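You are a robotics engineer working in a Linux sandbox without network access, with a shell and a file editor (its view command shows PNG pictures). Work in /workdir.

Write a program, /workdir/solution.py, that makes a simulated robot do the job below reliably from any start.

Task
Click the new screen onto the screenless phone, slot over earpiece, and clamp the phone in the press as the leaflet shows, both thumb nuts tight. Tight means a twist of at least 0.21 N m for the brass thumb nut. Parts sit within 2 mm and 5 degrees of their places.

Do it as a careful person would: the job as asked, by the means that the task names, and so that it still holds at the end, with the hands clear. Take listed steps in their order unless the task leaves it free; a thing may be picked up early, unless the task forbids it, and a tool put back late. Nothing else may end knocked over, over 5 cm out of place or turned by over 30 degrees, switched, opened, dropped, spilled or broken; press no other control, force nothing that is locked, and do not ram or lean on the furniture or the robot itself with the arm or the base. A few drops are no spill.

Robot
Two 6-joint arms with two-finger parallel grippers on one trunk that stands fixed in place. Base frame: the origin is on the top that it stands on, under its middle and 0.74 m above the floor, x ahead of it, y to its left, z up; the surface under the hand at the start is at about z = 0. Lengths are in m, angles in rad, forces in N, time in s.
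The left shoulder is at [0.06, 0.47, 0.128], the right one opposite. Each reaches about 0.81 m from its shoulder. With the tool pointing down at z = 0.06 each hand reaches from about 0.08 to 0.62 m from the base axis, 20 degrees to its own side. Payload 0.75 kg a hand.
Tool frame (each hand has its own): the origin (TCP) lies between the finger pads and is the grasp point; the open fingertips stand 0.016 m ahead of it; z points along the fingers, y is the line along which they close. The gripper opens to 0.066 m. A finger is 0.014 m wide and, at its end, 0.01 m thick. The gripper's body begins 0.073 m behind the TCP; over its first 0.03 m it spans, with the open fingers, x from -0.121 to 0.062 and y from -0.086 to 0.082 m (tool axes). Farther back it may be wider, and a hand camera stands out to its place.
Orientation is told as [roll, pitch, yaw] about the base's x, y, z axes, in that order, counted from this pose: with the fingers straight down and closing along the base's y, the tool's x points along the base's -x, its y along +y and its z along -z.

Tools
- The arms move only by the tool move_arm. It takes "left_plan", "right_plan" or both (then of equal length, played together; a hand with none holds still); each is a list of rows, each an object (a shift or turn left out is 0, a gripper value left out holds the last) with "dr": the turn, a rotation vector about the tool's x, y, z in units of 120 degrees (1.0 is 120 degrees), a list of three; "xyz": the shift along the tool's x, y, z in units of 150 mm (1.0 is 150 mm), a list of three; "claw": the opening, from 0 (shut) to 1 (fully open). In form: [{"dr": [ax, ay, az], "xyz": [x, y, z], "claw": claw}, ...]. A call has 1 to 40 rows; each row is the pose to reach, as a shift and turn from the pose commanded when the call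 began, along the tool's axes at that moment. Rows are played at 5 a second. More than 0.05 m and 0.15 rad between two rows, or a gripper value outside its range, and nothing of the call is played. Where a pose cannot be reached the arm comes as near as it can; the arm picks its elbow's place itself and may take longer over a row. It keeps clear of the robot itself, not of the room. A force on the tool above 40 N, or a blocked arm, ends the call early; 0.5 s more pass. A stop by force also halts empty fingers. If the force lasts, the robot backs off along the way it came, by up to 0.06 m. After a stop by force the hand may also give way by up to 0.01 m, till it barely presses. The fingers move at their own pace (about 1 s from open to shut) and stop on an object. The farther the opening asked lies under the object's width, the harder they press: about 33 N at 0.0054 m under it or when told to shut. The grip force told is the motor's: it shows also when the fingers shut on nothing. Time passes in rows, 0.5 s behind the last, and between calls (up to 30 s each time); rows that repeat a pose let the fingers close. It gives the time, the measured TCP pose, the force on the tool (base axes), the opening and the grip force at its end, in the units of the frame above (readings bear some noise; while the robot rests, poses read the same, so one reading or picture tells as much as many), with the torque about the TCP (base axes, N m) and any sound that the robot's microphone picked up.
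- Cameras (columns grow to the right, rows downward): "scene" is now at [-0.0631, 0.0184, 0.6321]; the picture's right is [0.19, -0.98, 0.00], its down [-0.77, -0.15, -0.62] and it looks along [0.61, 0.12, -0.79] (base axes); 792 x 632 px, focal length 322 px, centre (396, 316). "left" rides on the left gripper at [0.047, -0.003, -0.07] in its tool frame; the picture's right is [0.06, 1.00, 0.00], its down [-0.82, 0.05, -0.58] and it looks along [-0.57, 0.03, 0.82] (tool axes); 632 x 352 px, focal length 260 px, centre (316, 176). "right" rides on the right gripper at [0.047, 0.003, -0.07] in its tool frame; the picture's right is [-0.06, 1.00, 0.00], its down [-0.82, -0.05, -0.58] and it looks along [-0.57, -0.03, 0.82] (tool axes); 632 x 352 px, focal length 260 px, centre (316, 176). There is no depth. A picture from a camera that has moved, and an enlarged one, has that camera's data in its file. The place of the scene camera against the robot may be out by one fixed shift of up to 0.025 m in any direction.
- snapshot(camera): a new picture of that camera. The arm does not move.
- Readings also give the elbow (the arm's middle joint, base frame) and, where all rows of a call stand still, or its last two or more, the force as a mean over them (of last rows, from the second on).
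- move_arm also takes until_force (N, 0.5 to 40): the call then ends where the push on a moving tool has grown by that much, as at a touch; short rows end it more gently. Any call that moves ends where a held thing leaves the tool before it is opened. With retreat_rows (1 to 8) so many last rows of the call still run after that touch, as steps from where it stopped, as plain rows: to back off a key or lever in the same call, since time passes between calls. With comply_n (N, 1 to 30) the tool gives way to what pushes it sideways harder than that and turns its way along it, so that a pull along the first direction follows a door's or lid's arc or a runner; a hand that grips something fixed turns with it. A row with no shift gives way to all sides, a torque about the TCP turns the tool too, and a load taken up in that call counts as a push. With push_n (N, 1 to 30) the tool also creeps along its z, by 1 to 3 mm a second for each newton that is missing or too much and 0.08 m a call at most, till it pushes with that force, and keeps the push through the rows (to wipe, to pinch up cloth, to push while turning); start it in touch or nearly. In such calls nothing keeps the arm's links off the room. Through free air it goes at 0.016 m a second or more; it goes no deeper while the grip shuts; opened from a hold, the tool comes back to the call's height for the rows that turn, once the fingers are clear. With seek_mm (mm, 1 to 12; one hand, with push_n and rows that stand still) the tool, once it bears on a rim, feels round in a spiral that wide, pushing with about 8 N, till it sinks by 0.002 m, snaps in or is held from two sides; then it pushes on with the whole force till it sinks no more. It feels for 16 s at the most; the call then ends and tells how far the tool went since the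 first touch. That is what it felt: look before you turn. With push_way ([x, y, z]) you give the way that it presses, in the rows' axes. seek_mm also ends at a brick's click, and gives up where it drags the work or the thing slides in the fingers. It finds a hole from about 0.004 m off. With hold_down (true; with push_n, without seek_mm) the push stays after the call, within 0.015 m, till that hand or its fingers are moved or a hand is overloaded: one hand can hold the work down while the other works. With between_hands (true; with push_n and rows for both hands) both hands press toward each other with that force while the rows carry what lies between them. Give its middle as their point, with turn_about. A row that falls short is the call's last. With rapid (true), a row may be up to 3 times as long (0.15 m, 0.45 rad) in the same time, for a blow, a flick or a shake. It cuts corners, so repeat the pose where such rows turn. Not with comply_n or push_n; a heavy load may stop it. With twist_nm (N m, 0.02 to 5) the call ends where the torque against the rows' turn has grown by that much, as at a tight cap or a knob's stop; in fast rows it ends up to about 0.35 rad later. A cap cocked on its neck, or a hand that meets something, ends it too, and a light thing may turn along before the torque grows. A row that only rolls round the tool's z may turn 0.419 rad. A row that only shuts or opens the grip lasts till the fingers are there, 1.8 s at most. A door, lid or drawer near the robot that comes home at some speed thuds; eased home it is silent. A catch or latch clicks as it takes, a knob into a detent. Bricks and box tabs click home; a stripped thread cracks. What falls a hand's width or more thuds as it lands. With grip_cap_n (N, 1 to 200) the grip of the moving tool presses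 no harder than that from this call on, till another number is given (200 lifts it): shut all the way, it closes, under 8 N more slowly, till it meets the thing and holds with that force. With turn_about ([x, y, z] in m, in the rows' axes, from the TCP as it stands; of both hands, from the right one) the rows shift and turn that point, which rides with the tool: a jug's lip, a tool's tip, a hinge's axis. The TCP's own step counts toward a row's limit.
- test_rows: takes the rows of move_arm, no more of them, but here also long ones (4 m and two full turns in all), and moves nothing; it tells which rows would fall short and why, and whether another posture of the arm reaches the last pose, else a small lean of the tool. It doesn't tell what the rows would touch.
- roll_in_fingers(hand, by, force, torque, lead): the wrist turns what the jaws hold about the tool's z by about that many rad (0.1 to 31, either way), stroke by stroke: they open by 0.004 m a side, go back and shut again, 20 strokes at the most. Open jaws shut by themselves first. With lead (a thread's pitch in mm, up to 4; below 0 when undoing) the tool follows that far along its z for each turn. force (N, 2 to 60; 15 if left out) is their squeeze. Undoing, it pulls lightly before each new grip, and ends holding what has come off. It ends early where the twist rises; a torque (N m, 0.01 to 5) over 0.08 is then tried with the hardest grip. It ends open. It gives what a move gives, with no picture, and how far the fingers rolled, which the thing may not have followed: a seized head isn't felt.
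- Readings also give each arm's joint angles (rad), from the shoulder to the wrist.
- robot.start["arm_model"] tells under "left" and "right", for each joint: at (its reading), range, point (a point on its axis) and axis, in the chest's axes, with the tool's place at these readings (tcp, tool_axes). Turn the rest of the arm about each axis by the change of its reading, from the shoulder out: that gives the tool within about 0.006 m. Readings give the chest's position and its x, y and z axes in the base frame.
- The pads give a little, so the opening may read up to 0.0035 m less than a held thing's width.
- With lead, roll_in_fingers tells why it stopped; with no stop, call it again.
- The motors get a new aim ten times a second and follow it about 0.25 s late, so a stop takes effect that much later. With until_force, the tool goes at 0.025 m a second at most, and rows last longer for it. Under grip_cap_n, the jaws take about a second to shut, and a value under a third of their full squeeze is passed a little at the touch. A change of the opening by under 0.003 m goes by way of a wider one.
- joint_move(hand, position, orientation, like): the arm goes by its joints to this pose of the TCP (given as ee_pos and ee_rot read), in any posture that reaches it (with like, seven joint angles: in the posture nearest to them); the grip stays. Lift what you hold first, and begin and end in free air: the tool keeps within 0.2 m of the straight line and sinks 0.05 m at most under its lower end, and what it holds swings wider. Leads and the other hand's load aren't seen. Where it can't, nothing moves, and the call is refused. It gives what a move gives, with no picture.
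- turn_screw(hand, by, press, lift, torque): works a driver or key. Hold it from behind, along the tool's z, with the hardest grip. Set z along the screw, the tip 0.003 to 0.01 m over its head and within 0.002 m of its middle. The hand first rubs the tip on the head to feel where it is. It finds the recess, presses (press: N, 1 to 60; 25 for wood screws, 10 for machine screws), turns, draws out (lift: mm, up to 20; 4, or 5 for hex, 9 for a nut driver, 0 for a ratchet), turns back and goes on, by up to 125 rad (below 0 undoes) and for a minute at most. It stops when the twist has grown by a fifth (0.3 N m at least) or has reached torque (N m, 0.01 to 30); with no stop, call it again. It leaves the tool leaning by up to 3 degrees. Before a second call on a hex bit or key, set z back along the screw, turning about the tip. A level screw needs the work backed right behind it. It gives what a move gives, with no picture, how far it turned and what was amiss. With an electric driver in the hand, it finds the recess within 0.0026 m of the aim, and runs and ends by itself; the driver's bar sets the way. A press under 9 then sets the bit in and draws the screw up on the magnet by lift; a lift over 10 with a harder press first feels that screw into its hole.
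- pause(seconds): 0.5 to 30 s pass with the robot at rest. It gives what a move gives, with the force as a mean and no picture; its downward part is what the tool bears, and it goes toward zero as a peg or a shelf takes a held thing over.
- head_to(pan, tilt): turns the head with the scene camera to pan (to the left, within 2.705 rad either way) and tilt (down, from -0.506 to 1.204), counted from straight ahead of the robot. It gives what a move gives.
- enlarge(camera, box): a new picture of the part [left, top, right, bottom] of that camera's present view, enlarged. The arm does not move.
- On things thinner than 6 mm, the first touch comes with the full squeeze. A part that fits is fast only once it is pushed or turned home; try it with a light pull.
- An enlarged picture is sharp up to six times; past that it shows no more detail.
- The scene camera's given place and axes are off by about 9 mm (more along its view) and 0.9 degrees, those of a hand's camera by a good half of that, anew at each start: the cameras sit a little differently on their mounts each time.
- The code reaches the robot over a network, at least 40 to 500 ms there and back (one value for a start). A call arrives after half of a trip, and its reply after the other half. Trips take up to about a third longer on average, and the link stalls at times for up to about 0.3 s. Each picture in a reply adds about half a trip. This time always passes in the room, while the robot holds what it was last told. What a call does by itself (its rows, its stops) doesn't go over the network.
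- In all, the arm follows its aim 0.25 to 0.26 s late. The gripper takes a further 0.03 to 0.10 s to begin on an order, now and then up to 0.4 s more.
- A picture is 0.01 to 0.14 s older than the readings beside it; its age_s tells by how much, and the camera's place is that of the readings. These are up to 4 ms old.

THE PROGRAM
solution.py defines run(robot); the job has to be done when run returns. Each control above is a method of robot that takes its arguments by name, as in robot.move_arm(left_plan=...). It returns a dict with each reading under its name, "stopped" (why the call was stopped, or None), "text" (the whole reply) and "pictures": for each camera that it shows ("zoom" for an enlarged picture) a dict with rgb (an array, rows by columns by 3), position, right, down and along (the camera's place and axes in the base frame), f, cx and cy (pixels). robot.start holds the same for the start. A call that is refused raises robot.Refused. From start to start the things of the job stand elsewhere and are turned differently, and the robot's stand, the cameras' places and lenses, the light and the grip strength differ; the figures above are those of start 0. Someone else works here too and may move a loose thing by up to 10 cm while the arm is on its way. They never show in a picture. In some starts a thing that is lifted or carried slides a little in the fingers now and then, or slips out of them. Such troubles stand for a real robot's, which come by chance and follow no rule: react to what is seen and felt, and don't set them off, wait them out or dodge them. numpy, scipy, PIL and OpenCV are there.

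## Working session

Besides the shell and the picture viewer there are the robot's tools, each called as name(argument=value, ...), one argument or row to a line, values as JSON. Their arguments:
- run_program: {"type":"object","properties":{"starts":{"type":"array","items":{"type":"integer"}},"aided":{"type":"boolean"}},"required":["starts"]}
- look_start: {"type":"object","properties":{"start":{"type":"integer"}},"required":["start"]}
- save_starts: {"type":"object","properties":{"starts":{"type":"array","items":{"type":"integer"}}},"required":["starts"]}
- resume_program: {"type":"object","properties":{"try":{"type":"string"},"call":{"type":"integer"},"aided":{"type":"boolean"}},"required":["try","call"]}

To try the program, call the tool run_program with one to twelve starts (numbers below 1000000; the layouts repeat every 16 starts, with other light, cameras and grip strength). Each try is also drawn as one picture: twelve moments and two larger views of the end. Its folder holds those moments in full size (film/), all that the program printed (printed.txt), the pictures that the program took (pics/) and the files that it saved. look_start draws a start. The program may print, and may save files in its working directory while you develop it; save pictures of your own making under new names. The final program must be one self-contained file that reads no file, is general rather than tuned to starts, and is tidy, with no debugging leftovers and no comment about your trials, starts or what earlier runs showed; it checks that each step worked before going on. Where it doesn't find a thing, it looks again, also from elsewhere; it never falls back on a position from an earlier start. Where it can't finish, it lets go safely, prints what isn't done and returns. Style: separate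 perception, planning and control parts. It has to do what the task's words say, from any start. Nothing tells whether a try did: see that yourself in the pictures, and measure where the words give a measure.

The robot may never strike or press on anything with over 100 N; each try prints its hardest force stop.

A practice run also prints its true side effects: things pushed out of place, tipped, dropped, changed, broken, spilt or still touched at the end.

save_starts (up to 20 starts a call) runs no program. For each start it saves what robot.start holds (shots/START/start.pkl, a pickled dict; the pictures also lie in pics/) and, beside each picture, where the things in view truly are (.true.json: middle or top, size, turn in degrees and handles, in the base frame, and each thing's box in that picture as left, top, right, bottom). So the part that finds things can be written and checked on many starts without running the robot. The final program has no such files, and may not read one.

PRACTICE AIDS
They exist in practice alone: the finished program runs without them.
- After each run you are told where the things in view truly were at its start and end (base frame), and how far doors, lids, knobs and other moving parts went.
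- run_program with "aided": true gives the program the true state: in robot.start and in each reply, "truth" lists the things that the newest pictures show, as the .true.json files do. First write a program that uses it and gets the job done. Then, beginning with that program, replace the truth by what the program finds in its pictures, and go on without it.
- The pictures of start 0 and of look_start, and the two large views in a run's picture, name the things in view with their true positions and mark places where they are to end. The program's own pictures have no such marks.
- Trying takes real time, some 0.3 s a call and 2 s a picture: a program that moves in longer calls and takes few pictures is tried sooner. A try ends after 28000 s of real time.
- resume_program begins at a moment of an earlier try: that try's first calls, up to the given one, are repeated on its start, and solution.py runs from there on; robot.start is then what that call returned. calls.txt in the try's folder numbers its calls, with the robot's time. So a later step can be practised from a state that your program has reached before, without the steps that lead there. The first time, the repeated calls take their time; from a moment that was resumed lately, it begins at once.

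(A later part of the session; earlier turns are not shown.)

```bash
cd /workdir; cat src/a_head.py src/d_bench.py
```

```text
"""Fit a new screen to a phone and clamp it in the screen press.

The program has four parts: geometry (poses and the shapes of the things),
perception (finding those shapes in pictures), control (moving the soft arms
precisely) and planning (grasps and the steps of the leaflet).
"""
import re
from collections import namedtuple
from functools import lru_cache, partial
from itertools import product
from operator import itemgetter

import cv2
import numpy as np
from scipy.spatial import ConvexHull
from scipy.spatial.transform import Rotation

MM = 1e-3
DEG = np.pi / 180
FIRST = itemgetter(0)


# =============================================================================
# Geometry
# =============================================================================

def pose(position=(0, 0, 0), turn=(0, 0, 0)):
    """A 4 x 4 pose from a position and a rotation vector."""
    T = np.eye(4)
    T[:3, :3] = cv2.Rodrigues(np.array(turn, float))[0]
    T[:3, 3] = position
    return T


def inv(T):
    out = np.eye(4)
    out[:3, :3] = T[:3, :3].T
    out[:3, 3] = -T[:3, :3].T @ T[:3, 3]
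    return out


def between(A, B):
    """Shift and turn (six numbers) from pose A to pose B, in A's axes."""
    D = inv(A) @ B
    return np.r_[D[:3, 3], Rotation.from_matrix(D[:3, :3]).as_rotvec()]


def moved(T, step):
    """The pose T after a shift and turn in its own axes."""
    return T @ pose(step[:3], step[3:])


def shifted(T, shift):
    """The pose T after a shift in the base's axes."""
    return pose(shift) @ T


def raised(T, height):
    return shifted(T, (0, 0, height))


def apply(T, points):
    return np.asarray(points, float) @ T[:3, :3].T + T[:3, 3]


def flat(x, y, z, yaw):
    return pose((x, y, z), (0, 0, yaw))


def yaw_of(T):
    return np.arctan2(T[1, 0], T[0, 0])


def tilt_of(T):
    return np.arccos(np.clip(T[2, 2], -1, 1))


def wrap(angle):
    return (angle + np.pi) % (2 * np.pi) - np.pi


def norm(v):
    return float(np.linalg.norm(v))


def is_within(step, shift, turn):
    return norm(step[:3]) < shift and norm(step[3:]) < turn


def spread(xy, z, tilt, yaw):
    """Standard deviations of a pose, given in mm and degrees."""
    return np.array([xy * MM, xy * MM, z * MM, tilt * DEG, tilt * DEG, yaw * DEG])


ANY = (0, 0, 0)
LIGHTER = (0.58, 0.58, 0.58)
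DARKER = (-0.58, -0.58, -0.58)
BLUER = (-0.7, 0, 0.7)
LESS_RED = (-0.8, 0.6, 0)
REDDER = (1, 0, 0)


class Shape:
    """What a camera can see of a thing. Sizes are given in mm and kept in m.

    Edges are points with a tangent. Their contrast is the change of colour
    from the left of the tangent to its right, or ANY. Rods are upright
    cylinders, whose outline depends on the view. Solids hide what is behind
    them. Patches (class, weight, x0, x1, y0, y1) tell the colours from above.
    """

    def __init__(self, length=0.0, width=0.0, top=0.0, symmetry=np.pi):
        self.length, self.width, self.top = length * MM, width * MM, top * MM
        self.symmetry = symmetry
        self.edges = np.zeros((0, 10))
        self.rods = []
        self.solids = []
        self.corners = []
        self.patches = []

    def _add(self, points, tangents, contrast, weight):
        rest = np.tile(np.r_[contrast, weight], (len(points), 1))
        self.edges = np.vstack([self.edges, np.c_[points * MM, tangents, rest]])

    def line(self, a, b, count, contrast=ANY, weight=1.0):
        a, b = np.array(a, float), np.array(b, float)
        t = (np.arange(count) + 0.8) / (count + 0.6)
        self._add(a + t[:, None] * (b - a), np.tile((b - a) / norm(b - a), (count, 1)), contrast, weight)

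    def ring(self, x, y, z, radius, count, contrast=ANY, weight=1.0, start=0.0, sweep=2 * np.pi):
        a = start + sweep * (np.arange(count) + 0.5) / count
        points = np.c_[x + radius * np.cos(a), y + radius * np.sin(a), np.full(count, z)]
        self._add(points, np.c_[-np.sin(a), np.cos(a), np.zeros(count)], contrast, weight)

    def frame(self, x0, x1, y0, y1, z, counts, contrast=ANY, weight=1.0, corner=0.0):
        """A level rectangle, with round corners if their radius is given."""
        c = corner
        self.line((x0 + c, y0, z), (x1 - c, y0, z), counts[0], contrast, weight)
        self.line((x1, y0 + c, z), (x1, y1 - c, z), counts[1], contrast, weight)
        self.line((x1 - c, y1, z), (x0 + c, y1, z), counts[0], contrast, weight)
        self.line((x0, y1 - c, z), (x0, y0 + c, z), counts[1], contrast, weight)
        if c:
            for k, (x, y) in enumerate([(x1 - c, y1 - c), (x0 + c, y1 - c), (x0 + c, y0 + c), (x1 - c, y0 + c)]):
                self.ring(x, y, z, c, 3, contrast, weight, k * np.pi / 2, np.pi / 2)

    def rod(self, x, y, z0, z1, radius, count, weight=1.0):
        self.rods.append((x * MM, y * MM, z0 * MM, z1 * MM, radius * MM, count, weight))

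    def hull(self, points):
        self.corners.append(np.array(points, float) * MM)
        self.solids.append(np.unique(ConvexHull(self.corners[-1]).equations.round(7), axis=0))

    def block(self, x0, x1, y0, y1, z0, z1, corner=0.0):
        c = 0.6 * corner
        outline = [(x, y) for x in (x0 + c, x1 - c) for y in (y0, y1)]
        outline += [(x, y) for x in (x0, x1) for y in (y0 + c, y1 - c)]
        self.hull([(x, y, z) for x, y in outline for z in (z0, z1)])

    def drum(self, x, y, z0, z1, radius):
        angles = np.arange(16) * np.pi / 8
        self.hull([(x + radius * np.cos(a), y + radius * np.sin(a), z) for a in angles for z in (z0, z1)])

    def sole(self, inset=0.0):
        """Points all over the underside."""
        x, y = self.length / 2 - inset, self.width / 2 - inset
        points = np.array([(a, b, 0) for a in np.linspace(-x, x, int(x / (4 * MM)) + 3) for b in np.linspace(-y, y, 7)])
        return points if self.symmetry else points[np.linalg.norm(points, axis=1) < 1.01 * x]

    def lowest(self, T):
        """The height of the lowest corner at a pose."""
        return apply(T, np.vstack(self.corners))[:, 2].min()

    def edges_from(self, eye):
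        """All edges, with the rods' outlines as seen from a point."""
        parts = [self.edges]
        for x, y, z0, z1, radius, count, weight in self.rods:
            bearing = np.arctan2(eye[1] - y, eye[0] - x)
            half = np.arccos(min(1.0, radius / max(np.hypot(eye[0] - x, eye[1] - y), 1e-6)))
            for a in (bearing - half, bearing + half):
                rows = np.tile([x + radius * np.cos(a), y + radius * np.sin(a), 0, 0, 0, 1, *ANY, weight], (count, 1))
                rows[:, 2] = z0 + (z1 - z0) * (np.arange(count) + 0.5) / count
                parts.append(rows)
        return np.vstack(parts)


class Body:
    """A shape (or a camera) with its pose, which may ride on another body."""

    def __init__(self, name, shape=None, local=None, parent=None):
        self.name, self.shape, self.parent = name, shape, parent
        self.local = np.eye(4) if local is None else local

    @property
    def world(self):
        return self.local if self.parent is None else self.parent.world @ self.local

    def attach(self, parent):
        world = self.world
        self.parent = parent
        self.put(world)

    def put(self, world):
        self.local = world if self.parent is None else inv(self.parent.world) @ world

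    def rides_on(self, other):
        return self is other or (self.parent is not None and self.parent.rides_on(other))

    def distance(self, points):
        """How far the nearest of the points is from the solids (negative inside)."""
        local = apply(inv(self.world), points)
        return min((local @ planes[:, :3].T + planes[:, 3]).max(axis=1).min() for planes in self.shape.solids)

    def tops(self, points):
        """How high the solids reach above the table at the points' places."""
        T, tops = inv(self.world), np.zeros(len(points))
        feet = apply(T, points * (1, 1, 0))
        for planes in self.shape.solids:
            slope = planes[:, :3] @ T[:3, 2]
            slope[np.abs(slope) < 1e-6] = 1e-6
            z = -(feet @ planes[:, :3].T + planes[:, 3]) / slope
            high, low = z[:, slope > 0].min(axis=1), z[:, slope < 0].max(axis=1)
            tops = np.maximum(tops, high * (high > low))
        return tops


def level_over(body, height):
    """A level pose over a body, at a height above the table."""
    return flat(*body.world[:2, 3], height, yaw_of(body.world))


class Trouble(Exception):
    """Something did not go as planned."""


def demand(condition, complaint):
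    if not condition:
        raise Trouble(complaint)


def camera_pose(picture):
    u, _, v = np.linalg.svd(np.c_[picture['right'], picture['down'], picture['along']])
    T = pose(picture['position'])
    T[:3, :3] = u @ v
    return T


def twins(nut, eye):
    """The other poses in which a nut's wheel looks alike from a point: leaning the other way, and end for end."""
    T = nut.world
    axis = T[:3, 2] * np.sign(T[:3, 2] @ (eye - T[:3, 3]))
    face = apply(T, (0, 0, nut.shape.top * (axis @ T[:3, 2] > 0)))
    hinge = np.cross(axis, (eye - face) / norm(eye - face))
    return [pose(face, 2 * np.arcsin(norm(hinge)) * hinge / max(norm(hinge), 1e-9)) @ pose(-face) @ T,
            T @ pose(2 * WHEEL_MIDDLE, (np.pi, 0, 0))]


class Bench:
    """Keeps track of where the things are, with the scene camera and the hands' cameras."""

    PRESS_AREA = (0.15, 0.48, -0.3, 0.3)
    WHOLE_AREA = (-0.05, 0.62, -0.62, 0.62)
    TILTS = np.array([(18, 0, 0), (-18, 0, 0), (0, 15, 0), (0, -15, 0)]) * DEG
    NUT_TILTS = [tilt * DEG * np.array([np.cos(a), np.sin(a), 0])
                 for tilt, ways in ((180, 1), (90, 12), (28, 6), (155, 4)) for a in np.arange(ways) * 2 * np.pi / ways]
    SURE, LIKELY, POSSIBLE = 0.94, 0.68, 0.56

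    def __init__(self, robot, arms):
        self.robot, self.arms = robot, arms
        self.scene = Body('scene camera', local=camera_pose(robot.start['pictures']['scene']))
        self.overview = View(robot.start['pictures']['scene'], self.scene)
        self.press = Body('press', press_shape())
        self.mould = Body('mould', mould_shape())
        self.phone = Body('phone', phone_shape())
        self.screen = Body('screen', screen_shape())
        self.pad = Body('pad', slab_shape(96.9, 28.0, 8, 'dark'))
        self.plate = Body('plate', slab_shape(99.85, 27.05, 10, 'red'))
        self.nuts = [Body('nut', nut_shape()) for _ in range(2)]
        self.loose = [self.mould, self.plate, self.pad, self.screen, self.phone] + self.nuts
        self.known = []
        self.stack = [self.press]
        self.fixtures = [Body('robot', robot_shape([arm.chain.shoulder for arm in arms]))]

    def blockers(self):
        return self.known + [body for arm in self.arms for body in arm.bulk]

    def around(self, points, without):
        """The things that may be near these points."""
        low, high = points.min(axis=0)[:2] - 0.14, points.max(axis=0)[:2] + 0.14
        return self.fixtures + [body for body in self.known if body not in without
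                                and np.all((body.world[:2, 3] > low) & (body.world[:2, 3] < high))]

    def ground(self, points, without):
        """How high the things stand at these points' places, but for those left out."""
        return np.max([body.tops(points) for body in self.around(points, without)], axis=0)

    def room(self, points, without):
        """How far points keep from the table and from the things, but for those left out."""
        return min(points[:, 2].min(), *(body.distance(points) for body in self.around(points, without)))

    def lay_flat(self, part):
        """Set a part that seems to lie level right on what is under it."""
        T = part.world
        heights = self.ground(apply(T, part.shape.sole(5 * MM)), [part])
        fall, ray = T[2, 3] - heights.max(), (self.scene.world - T)[:3, 3]
        most_tilt, most_fall = (2.5 * DEG, 4.5 * MM) if part.shape.symmetry else (7 * DEG, 6.5 * MM)
        if tilt_of(T) < most_tilt and abs(fall) < most_fall:
            if np.mean(heights > heights.max() - 0.5 * MM) > 0.5:
                part.local = flat(*(T[:3, 3] - ray * fall / ray[2]), yaw_of(T))

    # ----- pictures -----

    def new_overview(self):
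        self.overview = View(self.robot.snapshot(camera='scene')['pictures']['scene'], self.scene)

    def zoom(self, T, shape, margin=25 * MM):
        """An enlarged scene picture round a shape at a pose."""
        pixels = self.overview.project(apply(T, np.vstack(shape.corners)))[0]
        size = self.overview.size
        border = margin * self.overview.f / norm(T[:3, 3] - self.scene.world[:3, 3])
        box = size * np.clip(((np.ptp(pixels, axis=0) + 2 * border) / size).max(), 1 / 6, 1)
        corner = np.clip((pixels.min(axis=0) + pixels.max(axis=0) - box) / 2, 0, size - box)
        reply = self.robot.enlarge(camera='scene', box=[int(v) for v in np.r_[corner, corner + box]])
        return View(reply['pictures']['zoom'], self.scene)

    # ----- finding things from afar -----

    def survey(self):
        """Find the press and the loose parts. Their known heights correct the scene camera."""
        self.new_overview()
        views = {self.press: self.find_press()}
        for part in self.loose:
            views[part] = self.find(part)
        self.level_scene({body: view for body, view in views.items() if view is not None})
        ribs = np.array([-1, 0, 1]) * RIB_SPACING / MM
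        for part, mat in ((self.screen, mat_shape(22, -8, (0, -86), 50)), (self.pad, mat_shape(0, 0, ribs, 77))):
            if part in self.known and abs(part.world[2, 3] - RIB_TOP) < 5 * MM:
                self.fixtures.append(Body('mat', mat, level_over(part, 0)))
        for part in self.known[1:]:
            self.lay_flat(part)

    def find_press(self):
        found = []
        for _, T in candidates(self.overview, self.press.shape, 0, self.PRESS_AREA, 4):
            self.press.local = T
            view = self.zoom(T, self.press.shape, 35 * MM)
            fit = Fit([(view, self.press)], {self.press: spread(12, 18, 0.8, 4)}, []).search((6, 3, 1.5)).refine()
            found.append((fit.agreement(), self.press.local, view))
            if fit.agreement() > 0.7:
                break
        agreement, self.press.local, view = max(found, key=FIRST, default=(0, None, None))
        demand(agreement > 0.5, 'the press is not to be seen')
        self.known.append(self.press)
        self.move_all(raised(np.eye(4), -self.press.world[2, 3]))
        return view

    def move_all(self, change):
        for body in [self.scene] + self.known + self.fixtures[1:]:
            if body.parent is None:
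                body.local = change @ body.local

    def level_scene(self, views):
        """Tilt and lift the whole scene so that the things that lie flat come level and to their heights."""
        rows, misses, normals = [], [], []
        for body in views:
            x, y, z = body.world[:3, 3]
            height = 0 if body is self.press or body in self.nuts else RIB_TOP
            if body is not self.mould and tilt_of(body.world) < 3 * DEG and abs(z - height) < 10 * MM:
                weight = 0.3 if body in self.nuts else 1.0
                rows.append(weight * np.array([1, y, -x]))
                misses.append(weight * (height - z))
                normals += [] if body in self.nuts else [body.world[:2, 2]]
        nx, ny = np.median(normals or [(0, 0)], axis=0)
        rows, misses = np.vstack([*rows, (0, 0.6, 0), (0, 0, 0.6)]), np.r_[misses, 0.6 * ny, -0.6 * nx]
        lift, roll, pitch = np.linalg.lstsq(rows, misses, rcond=None)[0]
        self.move_all(pose((0, 0, lift), (roll, pitch, 0)))
        self.press.local = level_over(self.press, self.press.world[2, 3])
        Fit([(views[self.press], self.press)], {self.press: spread(2, 1.5, 0.1, 0.5)}, self.blockers()).refine()
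        self.move_all(raised(np.eye(4), -self.press.world[2, 3]))

    def beside_plate(self):
        """The dark pad is easily lost in a shadow. Where the overview is dark beside the plate, it may lie there."""
        found = []
        for side in (-1, 1) if self.plate in self.known and self.plate not in self.stack else ():
            guess = Body('pad', self.pad.shape, self.plate.world @ pose((0, side * RIB_SPACING, 0)))
            found += [guess.local] if colour_share(self.overview, guess, []) > 0.4 else []
        return found

    def places(self, part, view, area, fallen):
        """Where a part may lie by its colours: on the bench and, if it may have fallen, on the press or against it."""
        found = candidates(view, part.shape, 2 * MM if part in self.nuts else RIB_TOP - 4 * MM, area, 10)
        found = [item for item in found if not self.taken(view, item[1], part)][:4]
        x, y = self.press.world[:2, 3]
        for height in (26 * MM, 46 * MM) if fallen else ():
            found += candidates(view, part.shape, height, (x - 0.07, x + 0.07, y - 0.13, y + 0.13), 1)
        for tilt in np.array([30, -30, 55, -55]) * DEG if fallen and part.shape.symmetry else ():
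            height = abs(np.sin(tilt)) * part.shape.width / 2 + 3 * MM
            found += candidates(view, part.shape, height, (x - 0.1, x + 0.1, y - 0.13, y + 0.13), 1, tilt)
        found = sorted((item for item in found if not self.taken(view, item[1], part)), key=lambda item: -item[0])
        return [T for score, T in found if score > 0.4 * found[0][0]]

    def guesses(self, part, close, area, fallen):
        """Views, poses and their spreads from which to fit a part: first as its colours suggest, then tilted."""
        shape, seen = part.shape, []
        for T in self.beside_plate() if part is self.pad and close is None else ():
            seen.append((self.zoom(T, shape, 35 * MM), T))
            for sigma in (spread(1.5, 1.5, 0.5, 0.5), spread(6, 4, 2, 4)):
                yield *seen[-1], sigma
        for T in self.places(part, close or self.overview, area, fallen):
            views = [view for view, other in seen if norm((T - other)[:2, 3]) < 30 * MM]
            seen.append((close or (views[0] if views else self.zoom(T, shape, 35 * MM)), T))
            for tilt in (2, 9):
                yield *seen[-1], spread(8, 8, tilt, 5) if shape.symmetry else spread(5, 5, tilt / 2, 0.01)
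        middle = pose((0, 0, 0.6 * shape.top))
        for (view, T), turn in product(seen[:3], self.TILTS if shape.symmetry else self.NUT_TILTS):
            turned, ray = T @ middle @ pose(turn=turn) @ inv(middle), (view.camera.world - T)[:3, 3]
            rest = max(shape.lowest(T) - 0.14 * shape.length, 1 * MM)
            T = shifted(turned, ray * (rest - shape.lowest(turned)) / ray[2])
            yield view, T, spread(8, 8, 9, 7) if shape.symmetry else spread(4, 4, 8, 0.01)

    def match(self, part, view, sigma, fallen):
        """Fit a part from where it is put. Gives how well its edges agree, less if it seems not to rest on anything."""
        fit = Fit([(view, part)], {part: sigma}, self.blockers()).search((6, 3, 1.5)).refine()
        least = 0.5 if part in self.nuts and view.camera is not self.scene else 0.35
        if len(fit.sights[0].edges) < least * len(part.shape.edges) or colour_share(view, part, self.blockers()) < 0.25:
            return 0.0
        others = [nut for nut in self.nuts if nut in self.known]
        if part in self.nuts and any(norm((part.world - nut.world)[:2, 3]) < 26 * MM for nut in others):
            return 0.0
        top = apply(raised(part.world, part.shape.top), part.shape.sole())
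        if np.mean(np.max([body.tops(top) for body in self.stack], axis=0) > top[:, 2] + 3 * MM) > 0.3:
            return 0.0
        if not fallen:
            return fit.agreement()
        bearing, doubt = (part.shape.sole(), 2 * MM) if part.shape.symmetry else (np.vstack(part.shape.corners), 7 * MM)
        gap = self.room(apply(part.world, bearing), [part])
        cover = ramp(outline_match(view, part, 'brass or glare'), 0, 0.8) if part in self.nuts else 1
        return fit.agreement() * cover - 0.12 * ramp(abs(gap), doubt, doubt + 4 * MM)

    def find(self, part, close=None, area=WHOLE_AREA, fallen=False):
        """Look for a loose part in the overview or in a hand's view. Gives the view that shows it, or None."""
        self.forget(part)
        best = nothing = (0.0, part.local, None)
        tumbled = fallen and part in self.nuts
        for count, (view, part.local, sigma) in enumerate(self.guesses(part, close, area, fallen)):
            best = max(best, (self.match(part, view, sigma, fallen), part.local, view), key=FIRST)
            if best[0] > max(self.SURE - count * (0.005 if fallen else 0.03), self.LIKELY):
                break
        score, part.local, view = best
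        for part.local in twins(part, view.camera.world[:3, 3]) if tumbled and 0 < score < self.SURE else ():
            best = max(best, (self.match(part, view, spread(2, 2, 6, 0.01), fallen), part.local, view), key=FIRST)
        _, part.local, view = best if best[0] > (self.POSSIBLE if tumbled else self.LIKELY) else nothing
        if view is not None:
            self.known.append(part)
        return view

    def taken(self, view, T, part):
        """Whether what a view shows at this place is the robot, or a part that could be mistaken for the given one."""
        rivals = self.nuts + [body for body in (self.phone, self.screen) if body not in self.stack]
        rivals = [body for body in rivals if body in self.known and part in self.nuts]
        eye, top = view.camera.world[:3, 3], apply(T, (0, 0, part.shape.top))
        behind = eye + (top - eye) * eye[2] / (eye - top)[2]
        return hidden(behind[None], eye, self.fixtures[:1] + rivals)[0]

    def forget(self, part):
        part.attach(None)
        self.known = [body for body in self.known if body is not part]
        self.stack = [body for body in self.stack if body is not part]

    def is_bare(self, T, shape):
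        """Whether the overview shows nothing but the table where a shape would lie."""
        x, y = shape.length / 2 + 10 * MM, shape.width / 2 + 20 * MM
        grid = [(a, b, 0) for a in np.linspace(-x, x, 21) for b in np.linspace(-y, y, 11)]
        pixels = self.overview.project(apply(T, grid))[0]
        if not self.overview.inside(pixels).all():
            return False
        u, v = pixels.round().astype(int).T
        things = sum(self.overview.colour(name)[v, u] for name in ('grey', 'dark', 'green', 'red', 'brass'))
        return np.mean(things) < 0.02

    # ----- measuring from nearby -----

    def sight_part(self, arm, part, wide):
        """Measure the hand against a part that lies before it. Tells whether the part is there."""
        view = arm.picture()
        for search in sorted({wide, True}):
            free = {arm.hand: spread(10, 8, 3, 3) if search else spread(2, 2, 0.7, 0.7)}
            fit = Fit([(view, part)], free, self.blockers())
            if search:
                fit.search((8, 4, 2))
            off = fit.refine().offset()
            if fit.agreement() > 0.6 and is_within(off, 20 * MM, 9 * DEG):
                arm.learn()
                return True
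            fit.undo()
        return False

    @staticmethod
    def shows(view, body):
        return bool(view.inside(view.project(body.world[:3, 3])[0]))

    def align_with_arm(self, arm):
        """Remove the scene camera's sideways error, from a hand's look at the press."""
        view, read = arm.picture(), arm.hand.world
        pairs = [(view, body) for body in self.known if self.shows(view, body)]
        best = (0, None)
        for shift in [(0, 0)] + [(x, y) for x in (-0.018, 0.018) for y in (-0.018, 0.018)]:
            arm.hand.local = shifted(read, (*shift, 0))
            fit = Fit(pairs, {arm.hand: spread(14, 8, 3, 3)}, self.blockers()).search((10, 5, 2.5)).refine()
            best = max(best, (fit.agreement(self.press), arm.hand.local), key=FIRST)
            if best[0] > 0.7:
                break
        if best[0] < 0.5:
            arm.hand.local = read
            return False
        change = pose((*(read - best[1])[:2, 3], 0))
        self.move_all(change)
        arm.hand.local = change @ best[1]
        arm.learn()
        return True

    def sight_nut(self, arm, nut):
        """Measure the hand against the press, and how high a nut stands on its stud."""
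        close, far = arm.picture(), self.zoom(self.press.world, self.press.shape, 10 * MM)
        below = [body for body in self.stack if body is not nut]
        height = spread(0.1, 3, 0.1, 0.01)
        for guides in ([], below + [nut], below):
            before = [(body, body.local) for body in (arm.hand, nut, self.scene)]
            if guides:
                Fit([(far, nut)], {nut: height}, self.blockers()).search((2.5, 1.2))
                pairs = [(close, body) for body in guides]
                Fit(pairs, {arm.hand: spread(5, 5, 2, 2)}, self.blockers()).search().refine()
                Fit([(close, nut), (far, nut)], {nut: height}, self.blockers()).search((2.5, 1.2))
            free = {arm.hand: spread(2, 2, 0.7, 0.7), self.scene: spread(0.1, 0.1, 0.02, 0.02), nut: height / 3}
            fit = Fit([(view, body) for view in (close, far) for body in below + [nut]], free, self.blockers())
            fit.refine((2.0, 1.2, 0.8, 0.5, 0.5))
            if fit.agreement(nut, close) > 0.75 and (fit.overall(close, below) or 0) > 0.55:
                arm.learn()
                return True
            for body, local in before:
                body.local = local
        return False

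    def sight_held(self, arm, part):
        """Measure how a part lies in the fingers. Tells whether it is there."""
        fit = Fit([(arm.picture(), part)], {part: self.slack(part)}, self.blockers()).search((5, 2.5, 1.2)).refine()
        if fit.agreement() < 0.55:
            fit.undo()
        return fit.agreement() >= 0.55

    @staticmethod
    def slack(part):
        return spread(4.5, 4, 5, 3) if part.shape.symmetry else spread(3.5, 3.5, 5, 0.01)

    def sight_fallen(self, arm, part):
        """Measure a part that lies anyhow: against the hand first, and then both against the scene."""
        part.attach(arm.hand)
        seen = self.sight_stack(arm, part, True, part)
        part.attach(None)
        self.lay_flat(part)
        return seen

    def sight_stack(self, arm, part, wide, focus=None):
        """Measure the hand, and a part that is held or lies there, against the press and what is on it."""
        focus = focus or self.press
        close, far = arm.picture(), self.zoom(focus.world, focus.shape, (10 if focus is self.press else 35) * MM)
        below = [body for body in self.stack if body is not part]
        for search in sorted({wide, True}):
            before = [(body, body.local) for body in [arm.hand, part, self.scene] + below]
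            if search:
                own = self.slack(part)
                if part.rides_on(arm.hand):
                    Fit([(close, part)], {part: own}, self.blockers()).search((5, 2.5, 1.2)).refine()
                pairs = [(close, body) for body in below] + ([(far, part)] if part.rides_on(arm.hand) else [])
                Fit(pairs, {arm.hand: spread(7, 6, 2, 2)}, self.blockers()).search((6, 3, 1.5)).refine()
                if not part.rides_on(arm.hand):
                    Fit([(close, part), (far, part)], {part: own}, self.blockers()).search((5, 2.5, 1.2))
            free = {arm.hand: spread(2, 2, 0.7, 0.7) if search else spread(0.5, 0.3, 0.2, 0.2),
                    self.scene: spread(0.1, 0.1, 0.02, 0.02),
                    part: spread(1, 1, 1, 0.7 if part.shape.symmetry else 0.01)}
            free.update({body: spread(0.3, 0.05, 0.03, 0.2 if body.shape.symmetry else 0.01) for body in below[1:]})
            fit = Fit([(view, body) for view in (close, far) for body in below + [part]], free, self.blockers())
            fit.refine((2.0, 1.2, 0.8, 0.5, 0.5))
            ties = [share for share in (fit.overall(close, below), fit.overall(far, [part])) if share is not None]
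            tied = min(ties) > (0.3 if max(ties) > 0.85 else 0.45) if ties else not search
            plausible = is_within(between(before[0][1], arm.hand.local), 16 * MM, 7.5 * DEG)
            if fit.agreement(part, close) > 0.55 and tied and plausible:
                arm.learn()
                return True
            for body, local in before:
                body.local = local
        return False
```

```bash
cd /workdir; cat src/c_vision.py; cat dev/debug.py
```

```text
# =============================================================================
# Perception
# =============================================================================

def ramp(x, low, high):
    return np.clip((x - low) / (high - low), 0, 1)


class View:
    """One picture and the camera body that took it. Only the latest maps made from pictures are kept."""

    def __init__(self, picture, camera):
        self.camera = camera
        self.rgb = np.array(picture['rgb'][:, :, :3])
        self.f = float(picture['f'])
        self.centre = np.array([picture['cx'], picture['cy']], float) - 0.5
        self.size = np.array(self.rgb.shape[1::-1])

    def project(self, points):
        local = apply(inv(self.camera.world), points)
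        depth = np.maximum(local[..., 2], 1e-3)
        return self.centre + self.f * local[..., :2] / depth[..., None], local

    def inside(self, pixels, margin=3):
        return np.all((pixels >= margin) & (pixels <= self.size - 1 - margin), axis=-1)

    @lru_cache(maxsize=4)
    def smooth(self, sigma):
        return cv2.GaussianBlur(self.rgb.astype(np.float32), (0, 0), sigma)

    @lru_cache(maxsize=12)
    def colour(self, name):
        """How much each pixel (0 to 1) belongs to a colour class."""
        r, g, b = np.moveaxis(self.smooth(0.7), 2, 0) + 6
        value = np.maximum(np.maximum(r, g), b)
        light = max(np.percentile(value, 85), 120)
        warmth = (r - b) / value
        if name == 'green':
            out = ramp((g - r) / g, 0.15, 0.3) * ramp((g - b) / g, 0.03, 0.12)
        elif name == 'red':
            out = ramp((r - g) / r, 0.47, 0.57)
        elif name == 'brass':
            out = ramp((g - b) / g, 0.32, 0.44) * ramp((r - g) / r, 0.55, 0.47) * ramp((r - g) / r, -0.15, -0.05)
        elif name == 'brass or glare':
            out = np.maximum(self.colour('brass'), ramp(g, 240, 250) * ramp(g - r, -16, -9))
        elif name == 'dark':
            out = ramp(value / light, 0.53, 0.21) * ramp(np.abs(warmth), 0.5, 0.35)
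        elif name == 'dim':
            out = ramp(value / light, 0.75, 0.5) * ramp(np.abs(warmth), 0.5, 0.35)
        elif name == 'white':
            out = ramp(np.minimum(g, b) / light, 0.55, 0.8)
        else:
            usual = np.percentile(warmth[value > 0.6 * light], 75)
            out = ramp(usual - warmth, 0.06, 0.12) * ramp(value / light, 0.35, 0.45) * ramp((g - r) / g, 0.25, 0.15)
        return out.astype(np.float32)

    @lru_cache(maxsize=2)
    def ridges(self):
        """Edge strength (0 to 1) for eight directions of the edge's normal."""
        image = self.smooth(1.0)
        scale = 8 * (image.mean(axis=2, keepdims=True) + 40)
        gx, gy = cv2.Sobel(image, -1, 1, 0) / scale, cv2.Sobel(image, -1, 0, 1) / scale
        xx, xy, yy = (np.einsum('vuc,vuc->vu', a, b) for a, b in ((gx, gx), (gx, gy), (gy, gy)))
        maps = []
        for cos, sin in np.float32([(np.cos(a), np.sin(a)) for a in np.arange(8) * np.pi / 8]):
            across = np.maximum(xx * cos ** 2 + xy * (2 * cos * sin) + yy * sin ** 2, 0)
            strength = np.maximum(np.sqrt(across) - 1.5 * np.sqrt(np.maximum(xx + yy - across, 0)) - 0.008, 0)
            maps.append(strength / (strength + 0.03))
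        return maps


def hidden(points, eye, bodies):
    """Which of the points the bodies' solids hide from the eye."""
    out = np.zeros(len(points), bool)
    for body in bodies:
        T = inv(body.world)
        start, end = apply(T, points), apply(T, eye)
        for planes in body.shape.solids:
            a = start @ planes[:, :3].T + planes[:, 3] + 0.12 * MM
            b = planes[:, :3] @ end + planes[:, 3] + 0.12 * MM
            if np.all(b < 0):
                continue
            cross = a / np.where(np.abs(a - b) < 1e-12, 1e-12, a - b)
            enter = np.where(a > 0, np.where(b > 0, 2.0, cross), 0.0).max(axis=1)
            leave = np.where((a <= 0) & (b > 0), cross, 1.0).min(axis=1)
            out |= enter < leave
    return out


def patch_points(view, body, box, blockers):
    """The visible ones of 21 points on a colour patch (x0, x1, y0, y1) of a body."""
    grid = [(x * MM, y * MM, body.shape.top) for x in np.linspace(*box[:2], 7) for y in np.linspace(*box[2:], 3)]
    points = apply(body.world, grid)
    others = [other for other in blockers if other is not body]
    return points[view.inside(view.project(points)[0]) & ~hidden(points, view.camera.world[:3, 3], others)]


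def colour_share(view, body, blockers):
    """The share of a body's visible patches that have their colour."""
    shares, weights = [], []
    for name, weight, *box in body.shape.patches:
        u, v = view.project(patch_points(view, body, box, blockers))[0].round().astype(int).T
        if weight > 0 and len(u):
            shares.append(view.colour(name)[v, u].mean())
            weights.append(weight * len(u))
    return float(np.average(shares, weights=weights)) if shares else 0.0


def outline_match(view, body, colour):
    """How well (0 to 1) a body's outline and the pixels of a colour round about cover each other."""
    mask = np.zeros(view.size[::-1], np.uint8)
    for corners in body.shape.corners:
        cv2.fillConvexPoly(mask, cv2.convexHull(np.int32(view.project(apply(body.world, corners))[0].round())), 1)
    near = cv2.dilate(mask, np.ones((int(np.sqrt(mask.sum()) / 2) + 1,) * 2, np.uint8)) > 0
    drawn, seen = mask[near], view.colour(colour)[near]
    return float(np.minimum(drawn, seen).sum() / max(np.maximum(drawn, seen).sum(), 1))


class Sight:
    """The edges of one body that one view should show."""

    def __init__(self, view, body, blockers):
        self.view, self.body = view, body
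        eye = view.camera.world[:3, 3]
        edges = body.shape.edges_from(apply(inv(body.world), eye))
        points = apply(body.world, edges[:, :3])
        pixels, local = view.project(points)
        keep = np.flatnonzero(view.inside(pixels) & (local[:, 2] > 0.01))
        self.index = keep[~hidden(points[keep], eye, set(blockers) | {body})]
        self.edges = edges[self.index]
        self.found = np.zeros((len(self.index), 2))
        self.trust = np.zeros(len(self.index))
        self.update()

    def update(self):
        T = self.body.world
        self.points = apply(T, self.edges[:, :3])
        self.pixels, local = self.view.project(self.points)
        ahead = self.view.project(self.points + 1e-4 * self.edges[:, 3:6] @ T[:3, :3].T)[0] - self.pixels
        self.tangent = ahead / np.maximum(np.linalg.norm(ahead, axis=1, keepdims=True), 1e-9)
        self.normal = np.c_[-self.tangent[:, 1], self.tangent[:, 0]]
        self.per_mm = self.view.f * MM / np.maximum(local[:, 2], 0.01)

    def measure(self, reach):
        """Look across each edge, up to reach (mm), for the nearest clear step in colour."""
        if not len(self.edges):
            return
        window = np.maximum(reach * self.per_mm, 1.5)
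        step = max(0.5, window.max() / 24)
        offsets = step * np.arange(-int(window.max() / step) - 3, int(window.max() / step) + 4)
        image = self.view.smooth(0.6 if step < 1 else 1.2)
        across = self.pixels[:, None] + offsets[None, :, None] * self.normal[:, None]
        strips = []
        for along in (-1.5, 0.0, 1.5):
            at = (across + along * self.tangent[:, None]).astype(np.float32)
            strips.append(cv2.remap(image, at[..., 0], at[..., 1], cv2.INTER_CUBIC, borderMode=cv2.BORDER_REPLICATE))
        profile = sum(strips) / 3
        slope = np.gradient(profile, step, axis=1)
        contrast = self.edges[:, 6:9]
        strength = np.where(contrast.any(axis=1)[:, None], np.einsum('nlc,nc->nl', slope, contrast),
                            np.linalg.norm(slope, axis=2))
        askew = np.linalg.norm(strips[2] - strips[0], axis=2) / 3
        clear = np.maximum(strength - askew - 1.5, 0) / (profile.mean(axis=2) + 40)
        clear = clear / (clear + 0.04)
        peak = np.zeros(strength.shape, bool)
        peak[:, 1:-1] = (strength[:, 1:-1] >= strength[:, :-2]) & (strength[:, 1:-1] > strength[:, 2:])
        peak &= (np.abs(offsets) <= window[:, None]) & self.view.inside(across, 1)
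        worth = peak * clear * np.exp(-(offsets / window[:, None]) ** 2)
        rows, best = np.arange(len(worth)), np.clip(worth.argmax(axis=1), 1, len(offsets) - 2)
        before, middle, after = (strength[rows, best + k] for k in (-1, 0, 1))
        fine = np.clip(0.5 * (before - after) / np.minimum(before - 2 * middle + after, -1e-6), -0.5, 0.5)
        self.found = self.pixels + (offsets[best] + fine * step)[:, None] * self.normal
        self.trust = np.where(worth[rows, best] > 0.05, clear[rows, best], 0.0)

    def misses(self):
        return np.einsum('ni,ni->n', self.found - self.pixels, self.normal)

    def agreement(self):
        """The share of the expected edges that the picture shows in their place."""
        if len(self.edges) < 8:
            return 0.0
        good = (self.trust > 0) & (np.abs(self.misses()) < np.maximum(0.9, 0.35 * self.per_mm))
        return float(np.average(good, weights=self.edges[:, 9]))


def image_motion(view, body, points, free):
    """How the points' pixels move with each free body's six pose numbers."""
    camera = view.camera.world
    local = apply(inv(camera), points)
    depth = np.maximum(local[:, 2], 0.01)
    lens = np.zeros((len(points), 2, 3))
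    lens[:, 0, 0] = lens[:, 1, 1] = view.f / depth
    lens[:, :, 2] = -view.f * local[:, :2] / depth[:, None] ** 2
    lens = lens @ camera[:3, :3].T
    J = np.zeros((len(points), 2, 6 * len(free)))
    for k, mover in enumerate(free):
        sign = int(body.rides_on(mover)) - int(view.camera.rides_on(mover))
        if sign:
            T = mover.world
            J[:, :, 6 * k:6 * k + 3] = sign * lens @ T[:3, :3]
            J[:, :, 6 * k + 3:6 * k + 6] = sign * np.cross((points - T[:3, 3])[:, None], lens) @ T[:3, :3]
    return J


class Fit:
    """Moves free bodies until their shapes lie on the pictures.

    pairs lists (view, body); free maps a body to the spread of its pose about
    where it is now; blockers are the bodies that may hide edges.
    """

    def __init__(self, pairs, free, blockers):
        self.pairs, self.free, self.blockers = pairs, list(free), blockers
        self.start = [body.local.copy() for body in self.free]
        self.sigma = np.concatenate([free[body] for body in self.free])
        self.sights = []

    def offset(self):
        return np.concatenate([between(T, body.local) for T, body in zip(self.start, self.free)])

    def step(self, change):
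        for k, body in enumerate(self.free):
            body.local = moved(body.local, change[6 * k:6 * k + 6])

    def undo(self):
        for T, body in zip(self.start, self.free):
            body.local = T.copy()

    def look(self):
        self.sights = [Sight(view, body, self.blockers) for view, body in self.pairs]
        return self.sights

    def search(self, blurs=(5.0, 2.5, 1.2), trials=3000):
        """A random search over blurred edge and colour maps (blurs in mm), for poses that are far off."""
        rng = np.random.default_rng(0)
        width = None
        for blur in blurs:
            terms = [term for sight in self.look() for term in self._search_terms(sight, blur)]
            if not terms:
                break
            stiffness = sum(np.einsum('nia,nib->ab', J, J) / scale ** 2 for _, _, J, _, _, scale in terms)
            stiffness /= sum(len(term[1]) for term in terms)
            for reach, count in ((width, 2 * trials), (blur, trials)):
                precision = np.diag(self.sigma ** -2.0) + (stiffness / reach ** 2 if reach else 0)
                root = np.linalg.cholesky(np.linalg.inv(precision))
                if reach == width:
                    best = np.zeros(len(self.sigma))
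                changes = best + np.vstack([0 * best, rng.standard_normal((count, len(best))) @ root.T])
                score = -0.006 * (((changes + self.offset()) / self.sigma) ** 2).sum(axis=1)
                score += self._search_score(terms, changes.astype(np.float32))
                best = changes[score.argmax()]
            self.step(best)
            width = blur * 1.1
        return self

    def _search_terms(self, sight, blur):
        view, body = sight.view, sight.body
        if len(sight.edges) < 6:
            return
        scale = float(np.median(sight.per_mm))
        shrink = max(1, int(blur * scale / 2))
        sigma = max(0.6 * blur * scale / shrink, 0.6)

        def soften(image, grow):
            if grow:
                image = cv2.dilate(image, np.ones((2 * int(0.4 * blur * scale) + 1,) * 2, np.uint8))
            small = cv2.resize(image, None, fx=1 / shrink, fy=1 / shrink, interpolation=cv2.INTER_AREA)
            return cv2.GaussianBlur(small, (0, 0), sigma)

        def term(maps, layer, points, weights):
            pixels = (view.project(points)[0] + 0.5) / shrink
            return maps, pixels, image_motion(view, body, points, self.free) / shrink, layer, weights, scale / shrink

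        some = slice(None, None, max(1, len(sight.edges) // 120))
        layer = np.round(np.arctan2(sight.normal[some, 1], sight.normal[some, 0]) * 8 / np.pi).astype(int) % 8
        weights = sight.edges[some, 9]
        ridges = np.array([soften(ridge, True) for ridge in view.ridges()])
        yield term(ridges, layer, sight.points[some], weights / weights.sum())
        for name, weight, *box in body.shape.patches:
            points = patch_points(view, body, box, self.blockers)
            if len(points):
                yield term(soften(view.colour(name), False)[None], 0, points, np.full(len(points), weight / 35))

    @staticmethod
    def _search_score(terms, changes):
        score = 0
        for maps, pixels, J, layer, weights, _ in terms:
            at = (np.float32(pixels.reshape(-1)) + changes @ np.float32(J.reshape(-1, J.shape[2]).T)).astype(np.int32)
            u, v = np.clip(at[:, 0::2], 0, maps.shape[2] - 1), np.clip(at[:, 1::2], 0, maps.shape[1] - 1)
            score = score + maps[layer, v, u] @ weights
        return score

    def refine(self, reaches=(3.0, 2.0, 1.2, 0.8, 0.5, 0.5)):
        """Robust least squares on the edges, in ever narrower windows (mm)."""
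        for k, reach in enumerate(reaches):
            if k in (0, len(reaches) - 2):
                self.look()
            for sight in self.sights:
                sight.measure(reach)
            for _ in range(3):
                H, g = np.diag(self.sigma ** -2.0), -self.offset() / self.sigma ** 2
                for sight in self.sights:
                    motion = image_motion(sight.view, sight.body, sight.points, self.free)
                    J = np.einsum('ni,nia->na', sight.normal, motion)
                    miss, weight = sight.misses(), self.weights(sight, reach)
                    H, g = H + J.T @ (J * weight[:, None]), g + J.T @ (weight * miss)
                self.step(np.linalg.solve(H, g))
                for sight in self.sights:
                    sight.update()
        return self

    @staticmethod
    def weights(sight, reach):
        soft = np.maximum(0.35 * reach * sight.per_mm, 0.45)
        noise = 0.5 ** 2 + (0.2 * sight.per_mm) ** 2
        return sight.trust * sight.edges[:, 9] / noise / (1 + (sight.misses() / soft) ** 2)

    def agreement(self, body=None, view=None):
        """The worst agreement among the sights of this body or view that show enough."""
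        shares = [s.agreement() for s in self.sights
                  if body in (None, s.body) and view in (None, s.view) and len(s.edges) >= 8]
        return min(shares, default=0.0)

    def overall(self, view, bodies):
        """The agreement of all that a view should show of these bodies, or None if that is too little."""
        sights = [s for s in self.sights if s.view is view and s.body in bodies]
        counts = [len(s.edges) * (len(s.edges) >= 8) for s in sights]
        return float(np.average([s.agreement() for s in sights], weights=counts)) if sum(counts) >= 25 else None


def candidates(view, shape, height, area, count=3, tilt=0.0):
    """The best places (score, pose) by its colours for a shape in an area (x0, x1, y0, y1), flat or tilted sideways."""
    cell = 3 * MM if shape.length > 0.05 else 1.5 * MM
    margin = int((shape.length / 2 + 15 * MM) / cell)
    corners = np.array([(x, y) for x in area[:2] for y in area[2:]])
    lens = np.array([[view.f, 0, view.centre[0]], [0, view.f, view.centre[1]], [0, 0, 1]]) @ inv(view.camera.world)[:3]
    ray = view.camera.world[:3, 3] - (*corners.mean(axis=0), height)
    found = []
    for yaw in np.arange(0, max(shape.symmetry, DEG), 5 * DEG):
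        T = flat(0, 0, height, yaw) @ pose(turn=(tilt, 0, 0))
        plane = pose(apply(T, (0, 0, shape.top)) * (0, 0, 1))
        plane[:2, :2] = T[:2, :2] - np.outer(ray[:2] / ray[2], T[2, :2])
        if np.linalg.det(plane) < 0.25:
            continue
        extent = corners @ np.linalg.inv(plane[:2, :2]).T
        low = extent.min(axis=0)
        grid = np.array([[0, cell, low[0] - margin * cell], [cell, 0, low[1] - margin * cell], [0, 0, 0], [0, 0, 1]])
        size = (np.ptp(extent, axis=0) / cell).astype(int) + 1
        i, j, score = patch_scores(view, shape, lens @ plane @ grid, size, margin, cell)
        ground = (low + cell * np.c_[i, j]) @ plane[:2, :2].T
        score[((ground < area[0::2]) | (ground > area[1::2])).any(axis=1)] = 0
        for _ in range(count if len(i) else 0):
            k = score.argmax()
            found.append((float(score[k]), shifted(T, (*(ground[k] - shape.top * T[:2, 2]), 0))))
            score[np.hypot(i - i[k], j - j[k]) < 0.7 * shape.width / cell] = 0
    best = []
    for score, T in sorted(found, key=lambda item: -item[0]):
        apart = all(norm(T[:3, 3] - other[:3, 3]) > 0.7 * shape.width for _, other in best)
        if len(best) < count and score > 0.1 and apart:
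            best.append((score, T))
    return best


def patch_scores(view, shape, warp, size, margin, cell):
    """The cells of a grid (warp lays it on the picture) that show a shape's main colour, and how its colours fit."""
    n, m = size
    sums = {name: cv2.integral(cv2.warpPerspective(view.colour(name), warp, (m + 2 * margin, n + 2 * margin),
                                                   flags=cv2.INTER_LINEAR | cv2.WARP_INVERSE_MAP))
            for name in {patch[0] for patch in shape.patches}}
    i, j = np.mgrid[:n, :m].reshape(2, -1)
    score, means = np.ones(len(i)), []
    for k, (name, weight, *box) in enumerate(shape.patches):
        i0, i1, j0, j1 = np.round(np.array(box) * MM / cell).astype(int) + margin + (0, 1, 0, 1)
        S = sums[name]
        if k == 0:
            bands = S[i1:i1 + n] - S[i0:i0 + n]
            keep = (bands[:, j1:j1 + m] - bands[:, j0:j0 + m]).ravel() > 0.3 * (i1 - i0) * (j1 - j0)
            i, j, score = i[keep], j[keep], score[keep]
        total = S[i + i1, j + j1] - S[i + i0, j + j1] - S[i + i1, j + j0] + S[i + i0, j + j0]
        means.append(np.clip(total / ((i1 - i0) * (j1 - j0)), 0, 1))
        if weight > 0:
            match = means[-1]
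        else:
            match = ramp(means[0] - means[-1], 0, 0.3) if name == shape.patches[0][0] == 'dark' else 1 - means[-1]
        score *= (0.04 + 0.96 * match) ** abs(weight)
    return i, j, score




# ---- development only ----
import pickle as _pickle, time as _time, os as _os, traceback as _tb, sys as _sys
import warnings as _w; _w.simplefilter('ignore', UserWarning)
np.set_printoptions(precision=2, suppress=True, linewidth=200)
_n = {'calls': 0, 'pic': 0, 't0': _time.time()}
_log = []
_pics = []
def _say(*a):
    with open('log.txt', 'a') as f: print('[%3d %4.0fs]' % (_n['calls'], _time.time() - _n['t0']), *a, file=f)
_print = print
def print(*a, **k):
    if k: return _print(*a, **k)
    _print(*a); _say(*a)
def _p(T):
    r = Rotation.from_matrix(T[:3, :3]).as_euler('xyz', degrees=True)
    return '(%.1f %.1f %.1f | %.1f %.1f %.1f)' % (*(T[:3, 3] * 1e3), *r)
def _d(v):
    return '(%.2f %.2f %.2f | %.2f %.2f %.2f)' % (*(v[:3] * 1e3), *(v[3:] / DEG))
class _Robot:
    def __init__(s, r): s._r = r; s.start = r.start; s.Refused = r.Refused
    def __getattr__(s, k):
        if k.startswith('_'): raise AttributeError(k)
        f = getattr(s._r, k)
        def g(**kw):
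            out = f(**kw); _n['calls'] += 1
            t = out.get('text', '')
            if k in ('snapshot', 'enlarge'): _pics.append(out); del _pics[:-2]
            extra = [l for l in t.split('\n') if not l.startswith(('clock', 'left_', 'right_', 'chest', 'head pan', 'left joints allow', 'right joints allow', 'stops so far'))]
            if out.get('stopped') or out.get('heard') or (k not in ('snapshot', 'enlarge') and any(extra)): _say('   ', k, 'stopped:', out.get('stopped'), extra)
            return out
        return g
def _draw(fit, tag):
    views = []
    for v, _ in fit.pairs:
        if v not in views: views.append(v)
    ims = []
    for v in views:
        im = cv2.resize(np.clip(v.rgb[:, :, ::-1], 0, 255).astype(np.uint8), None, fx=1.5, fy=1.5, interpolation=cv2.INTER_CUBIC)
        for s in fit.sights:
            if s.view is v:
                good = (s.trust > 0) & (np.abs(s.misses()) < np.maximum(0.9, 0.35 * s.per_mm))
                for p, g in zip(s.pixels, good):
                    q = (p + 0.5) * 1.5 - 0.5
                    cv2.circle(im, (int(q[0] * 16), int(q[1] * 16)), 16, (255, 255, 0) if g else (255, 0, 255), -1, cv2.LINE_AA, 4)
        ims.append(im)
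    w = max(i.shape[1] for i in ims)
    cv2.imwrite('fit_%03d_%s.jpg' % (_n['calls'], tag), np.vstack([np.pad(i, ((0, 0), (0, w - i.shape[1]), (0, 0))) for i in ims]), [1, 88])
_last = {}
def _wrap(cls, name, after=None, before=None):
    f = getattr(cls, name)
    def g(self, *a, **k):
        b = before(self, *a, **k) if before else None
        out = f(self, *a, **k)
        if after: after(self, out, b, *a, **k)
        return out
    setattr(cls, name, g)
_wrap(Fit, 'refine', lambda s, o, b, *a, **k: _last.update(fit=s))
def _agree(fit):
    return ' '.join('%s%s:%.2f/%d' % ('c.' if s.view.camera.parent else 'f.', s.body.name, s.agreement(), len(s.edges)) for s in fit.sights if len(s.edges) >= 8)
def _sight_before(s, arm, *a, **k):
    part = a[0] if a else None
    return arm.hand.world.copy(), (part.local.copy() if part else None)
def _sight_after(tag):
    def f(s, out, b, arm, *a, **k):
        fit = _last['fit']; _draw(fit, tag); part = a[0] if a else None
        _say(tag, part.name if part else '', out, k, 'hand moved', _d(between(b[0], arm.hand.world)), 'err', _d(arm.error.at(arm.q)))
        _say('      ', _agree(fit))
        if tag == 'nut': _say('       nut in press', _p(inv(s.press.world) @ part.world), 'moved', _d(between(b[1], part.local)))
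        if tag == 'stack':
            _say('       part moved', _d(between(b[1], part.local)), 'in press', _p(inv(s.press.world) @ part.world), 'in hand', _p(DOWN @ inv(arm.hand.world) @ part.world))
            far = [v for v, _ in fit.pairs if v.camera is s.scene]; close = [v for v, _ in fit.pairs if v.camera is not s.scene]
            if far and out and False:
                T0 = part.world.copy(); f2 = Fit([(far[0], part)] + [(far[0], x) for x in s.stack if x is not part], {part: spread(20, 20, 5, 5 if part.shape.symmetry else .01), s.scene: spread(5, 5, 1, 1)}, s.blockers()).refine((1, .8, .5, .5))
                _say('       scene-only shift (base)', (part.world - T0)[:3, 3] * 1e3, 'rot', between(T0, part.world)[3:] / DEG); f2.undo()
        if tag == 'part':
            _say('       tip in part', apply(inv(part.world) @ arm.hand.world, FINGER_TIP) * 1e3)
    return f
_wrap(Bench, 'sight_part', _sight_after('part'), _sight_before)
_wrap(Bench, 'sight_stack', _sight_after('stack'), _sight_before)
_wrap(Bench, 'sight_nut', _sight_after('nut'), _sight_before)
_wrap(Bench, 'align_with_arm', _sight_after('align'), _sight_before)
_wrap(Bench, 'find', lambda s, o, b, part, *a, **k: (_draw(_last['fit'], 'find') if o is not None else 0, _say('find', part.name, o is not None, _p(part.world), _agree(_last['fit']))))
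_wrap(Bench, 'survey', lambda s, o, b: [_say('  ', x.name, _p(x.world)) for x in s.known])
def _played(s, out, b, aims, claw=None, **k):
    _log.append((s.side, _n['calls'], _sys._getframe(2).f_code.co_name, np.array(aims), s.q.copy(), s.bias.copy(), s.reply[s.side + '_force']))
    _say('   ', s.side[0], '/'.join(_sys._getframe(i).f_code.co_name for i in (2, 3, 4, 5) if _sys._getframe(i).f_code.co_name not in ('g', 'follow', '_dropping_play')), len(aims), 'rows; at', _p(s.hand.world @ DOWN), 'lag', np.round((s.q - s.aim - s.sag(s.q)) * 1e3, 1), 'F', s.reply[s.side + '_force'], 'Tz', s.reply[s.side + '_torque'][2], 'gap %.1f' % (s.gap * 1e3))
_wrap(Arm, 'play', _played)
_wrap(Planner, 'best', lambda s, o, b, part, *a, **k: _say('plan', part.name, None if o is None else ('%.2f' % o.cost, o.arm.side, 'grasp', _p(o.grasp @ DOWN), 'goal', _p(o.goal))))
_wrap(Turner, 'twist', lambda s, o, b, arm: _say('      twist %.2f wound %.3f lag %.3f Tz %.2f' % (o, arm.wound, arm.roll_lag, arm.reply[arm.side + '_torque'][2])))
_wrap(Turner, 'turn_on', lambda s, o, b, nut, *a, **k: _say('TURN', s.bench.nuts.index(nut), a, '%.2f' % o, 'S' if s.clicked() else 'p', 'z %.2f' % (nut.world[2, 3] * 1e3)))
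def _save(job, k):
    robots = [(o, o.robot) for o in [job, job.bench] + job.arms]
    for o, _ in robots: o.robot = None
    for a in job.arms:
        a.reply = {x: y for x, y in a.reply.items() if x != 'pictures'}
    class P(_pickle.Pickler):
        def reducer_override(s, o):
            if isinstance(o, type) and o.__name__ in globals() and globals()[o.__name__] is o and o.__module__ == Job.__module__: return eval, (o.__name__,)
            return NotImplemented
    with open('state_%d.pkl' % k, 'wb') as f: P(f).dump(job)
    for o, r in robots: o.robot = r
    _say('=== saved state', k, 'at call', _n['calls'])
def _keep_before(s, arm, part, wide=False, *a):
    if wide and part.rides_on(arm.hand) and not a and part.name == 'nut':
        _save(_last['job'], 1000 + _n['calls']); return 1000 + _n['calls']
def _keep_after(s, out, b, arm, part, *a):
    if b: _pickle.dump(([{'pictures': p['pictures']} for p in _pics], arm.side, arm.hand.world, part.world), open('pics_%d.pkl' % b, 'wb'))
_wrap(Bench, 'sight_held', lambda s, o, b, arm, part: (_draw(_last['fit'], 'held'), _say('held', part.name, o, _agree(_last['fit']), 'moved', _d(between(b[1], part.local)), 'in hand', _p(DOWN @ part.local))), _sight_before)
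def _load(path, robot):
    class U(_pickle.Unpickler):
        def find_class(s, m, n):
            if n == 'eval': return lambda x: globals()[x]
            return super().find_class(m, n)
    job = U(open(path, 'rb')).load()
    for o in [job, job.bench] + job.arms: o.robot = robot
    return job
def run(robot):
    robot = _Robot(robot); first = 0
    if RESUME:
        job = _load('/workdir/runs/%s/state_%d.pkl' % RESUME[:2], robot); first = RESUME[1]; _n['calls'] = RESUME[2]
        job.planner = Planner(job.bench, job.arms)
        for n in job.bench.nuts: n.shape = nut_shape()
        if not hasattr(job, 'sounds'):
            job.sounds = ['snap']
            for a in job.arms: a.sounds = job.sounds; a.load = 0.0; a.hand.shape = gripper_shape()
            for n in job.bench.nuts: n.shape = nut_shape()
        for a in job.arms: a.chain.clockwise = -np.sign(a.chain.axes[ROLL, 2])
        job.handler = Handler(job.arms, job.bench, job.planner, job.clicked)
        job.turner = Turner(job.bench, job.planner, job.handler)
    else:
        job = Job(robot)
        for a in job.arms: _say(a.side, 'mount', _d(between(a.mount, a.camera.local)))
    _last['job'] = job
    try:
        if 'experiment' in globals(): first = experiment(job)
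        if first is None: return
        for k, (name, step) in enumerate(job.steps()):
            if k < first or k > LAST: continue
            _say('=== step', k, name); step(); _save(job, k + 1)
        if LAST > 50: job.withdraw()
    except Trouble:
        print(_tb.format_exc()); job.withdraw()
    except Exception:
        print(_tb.format_exc())
    finally:
        print('SOUNDS', job.sounds, 'calls', _n['calls'], 'real %.0f' % (_time.time() - _n['t0']))
        _pickle.dump(_log, open('log.pkl', 'wb'))
```

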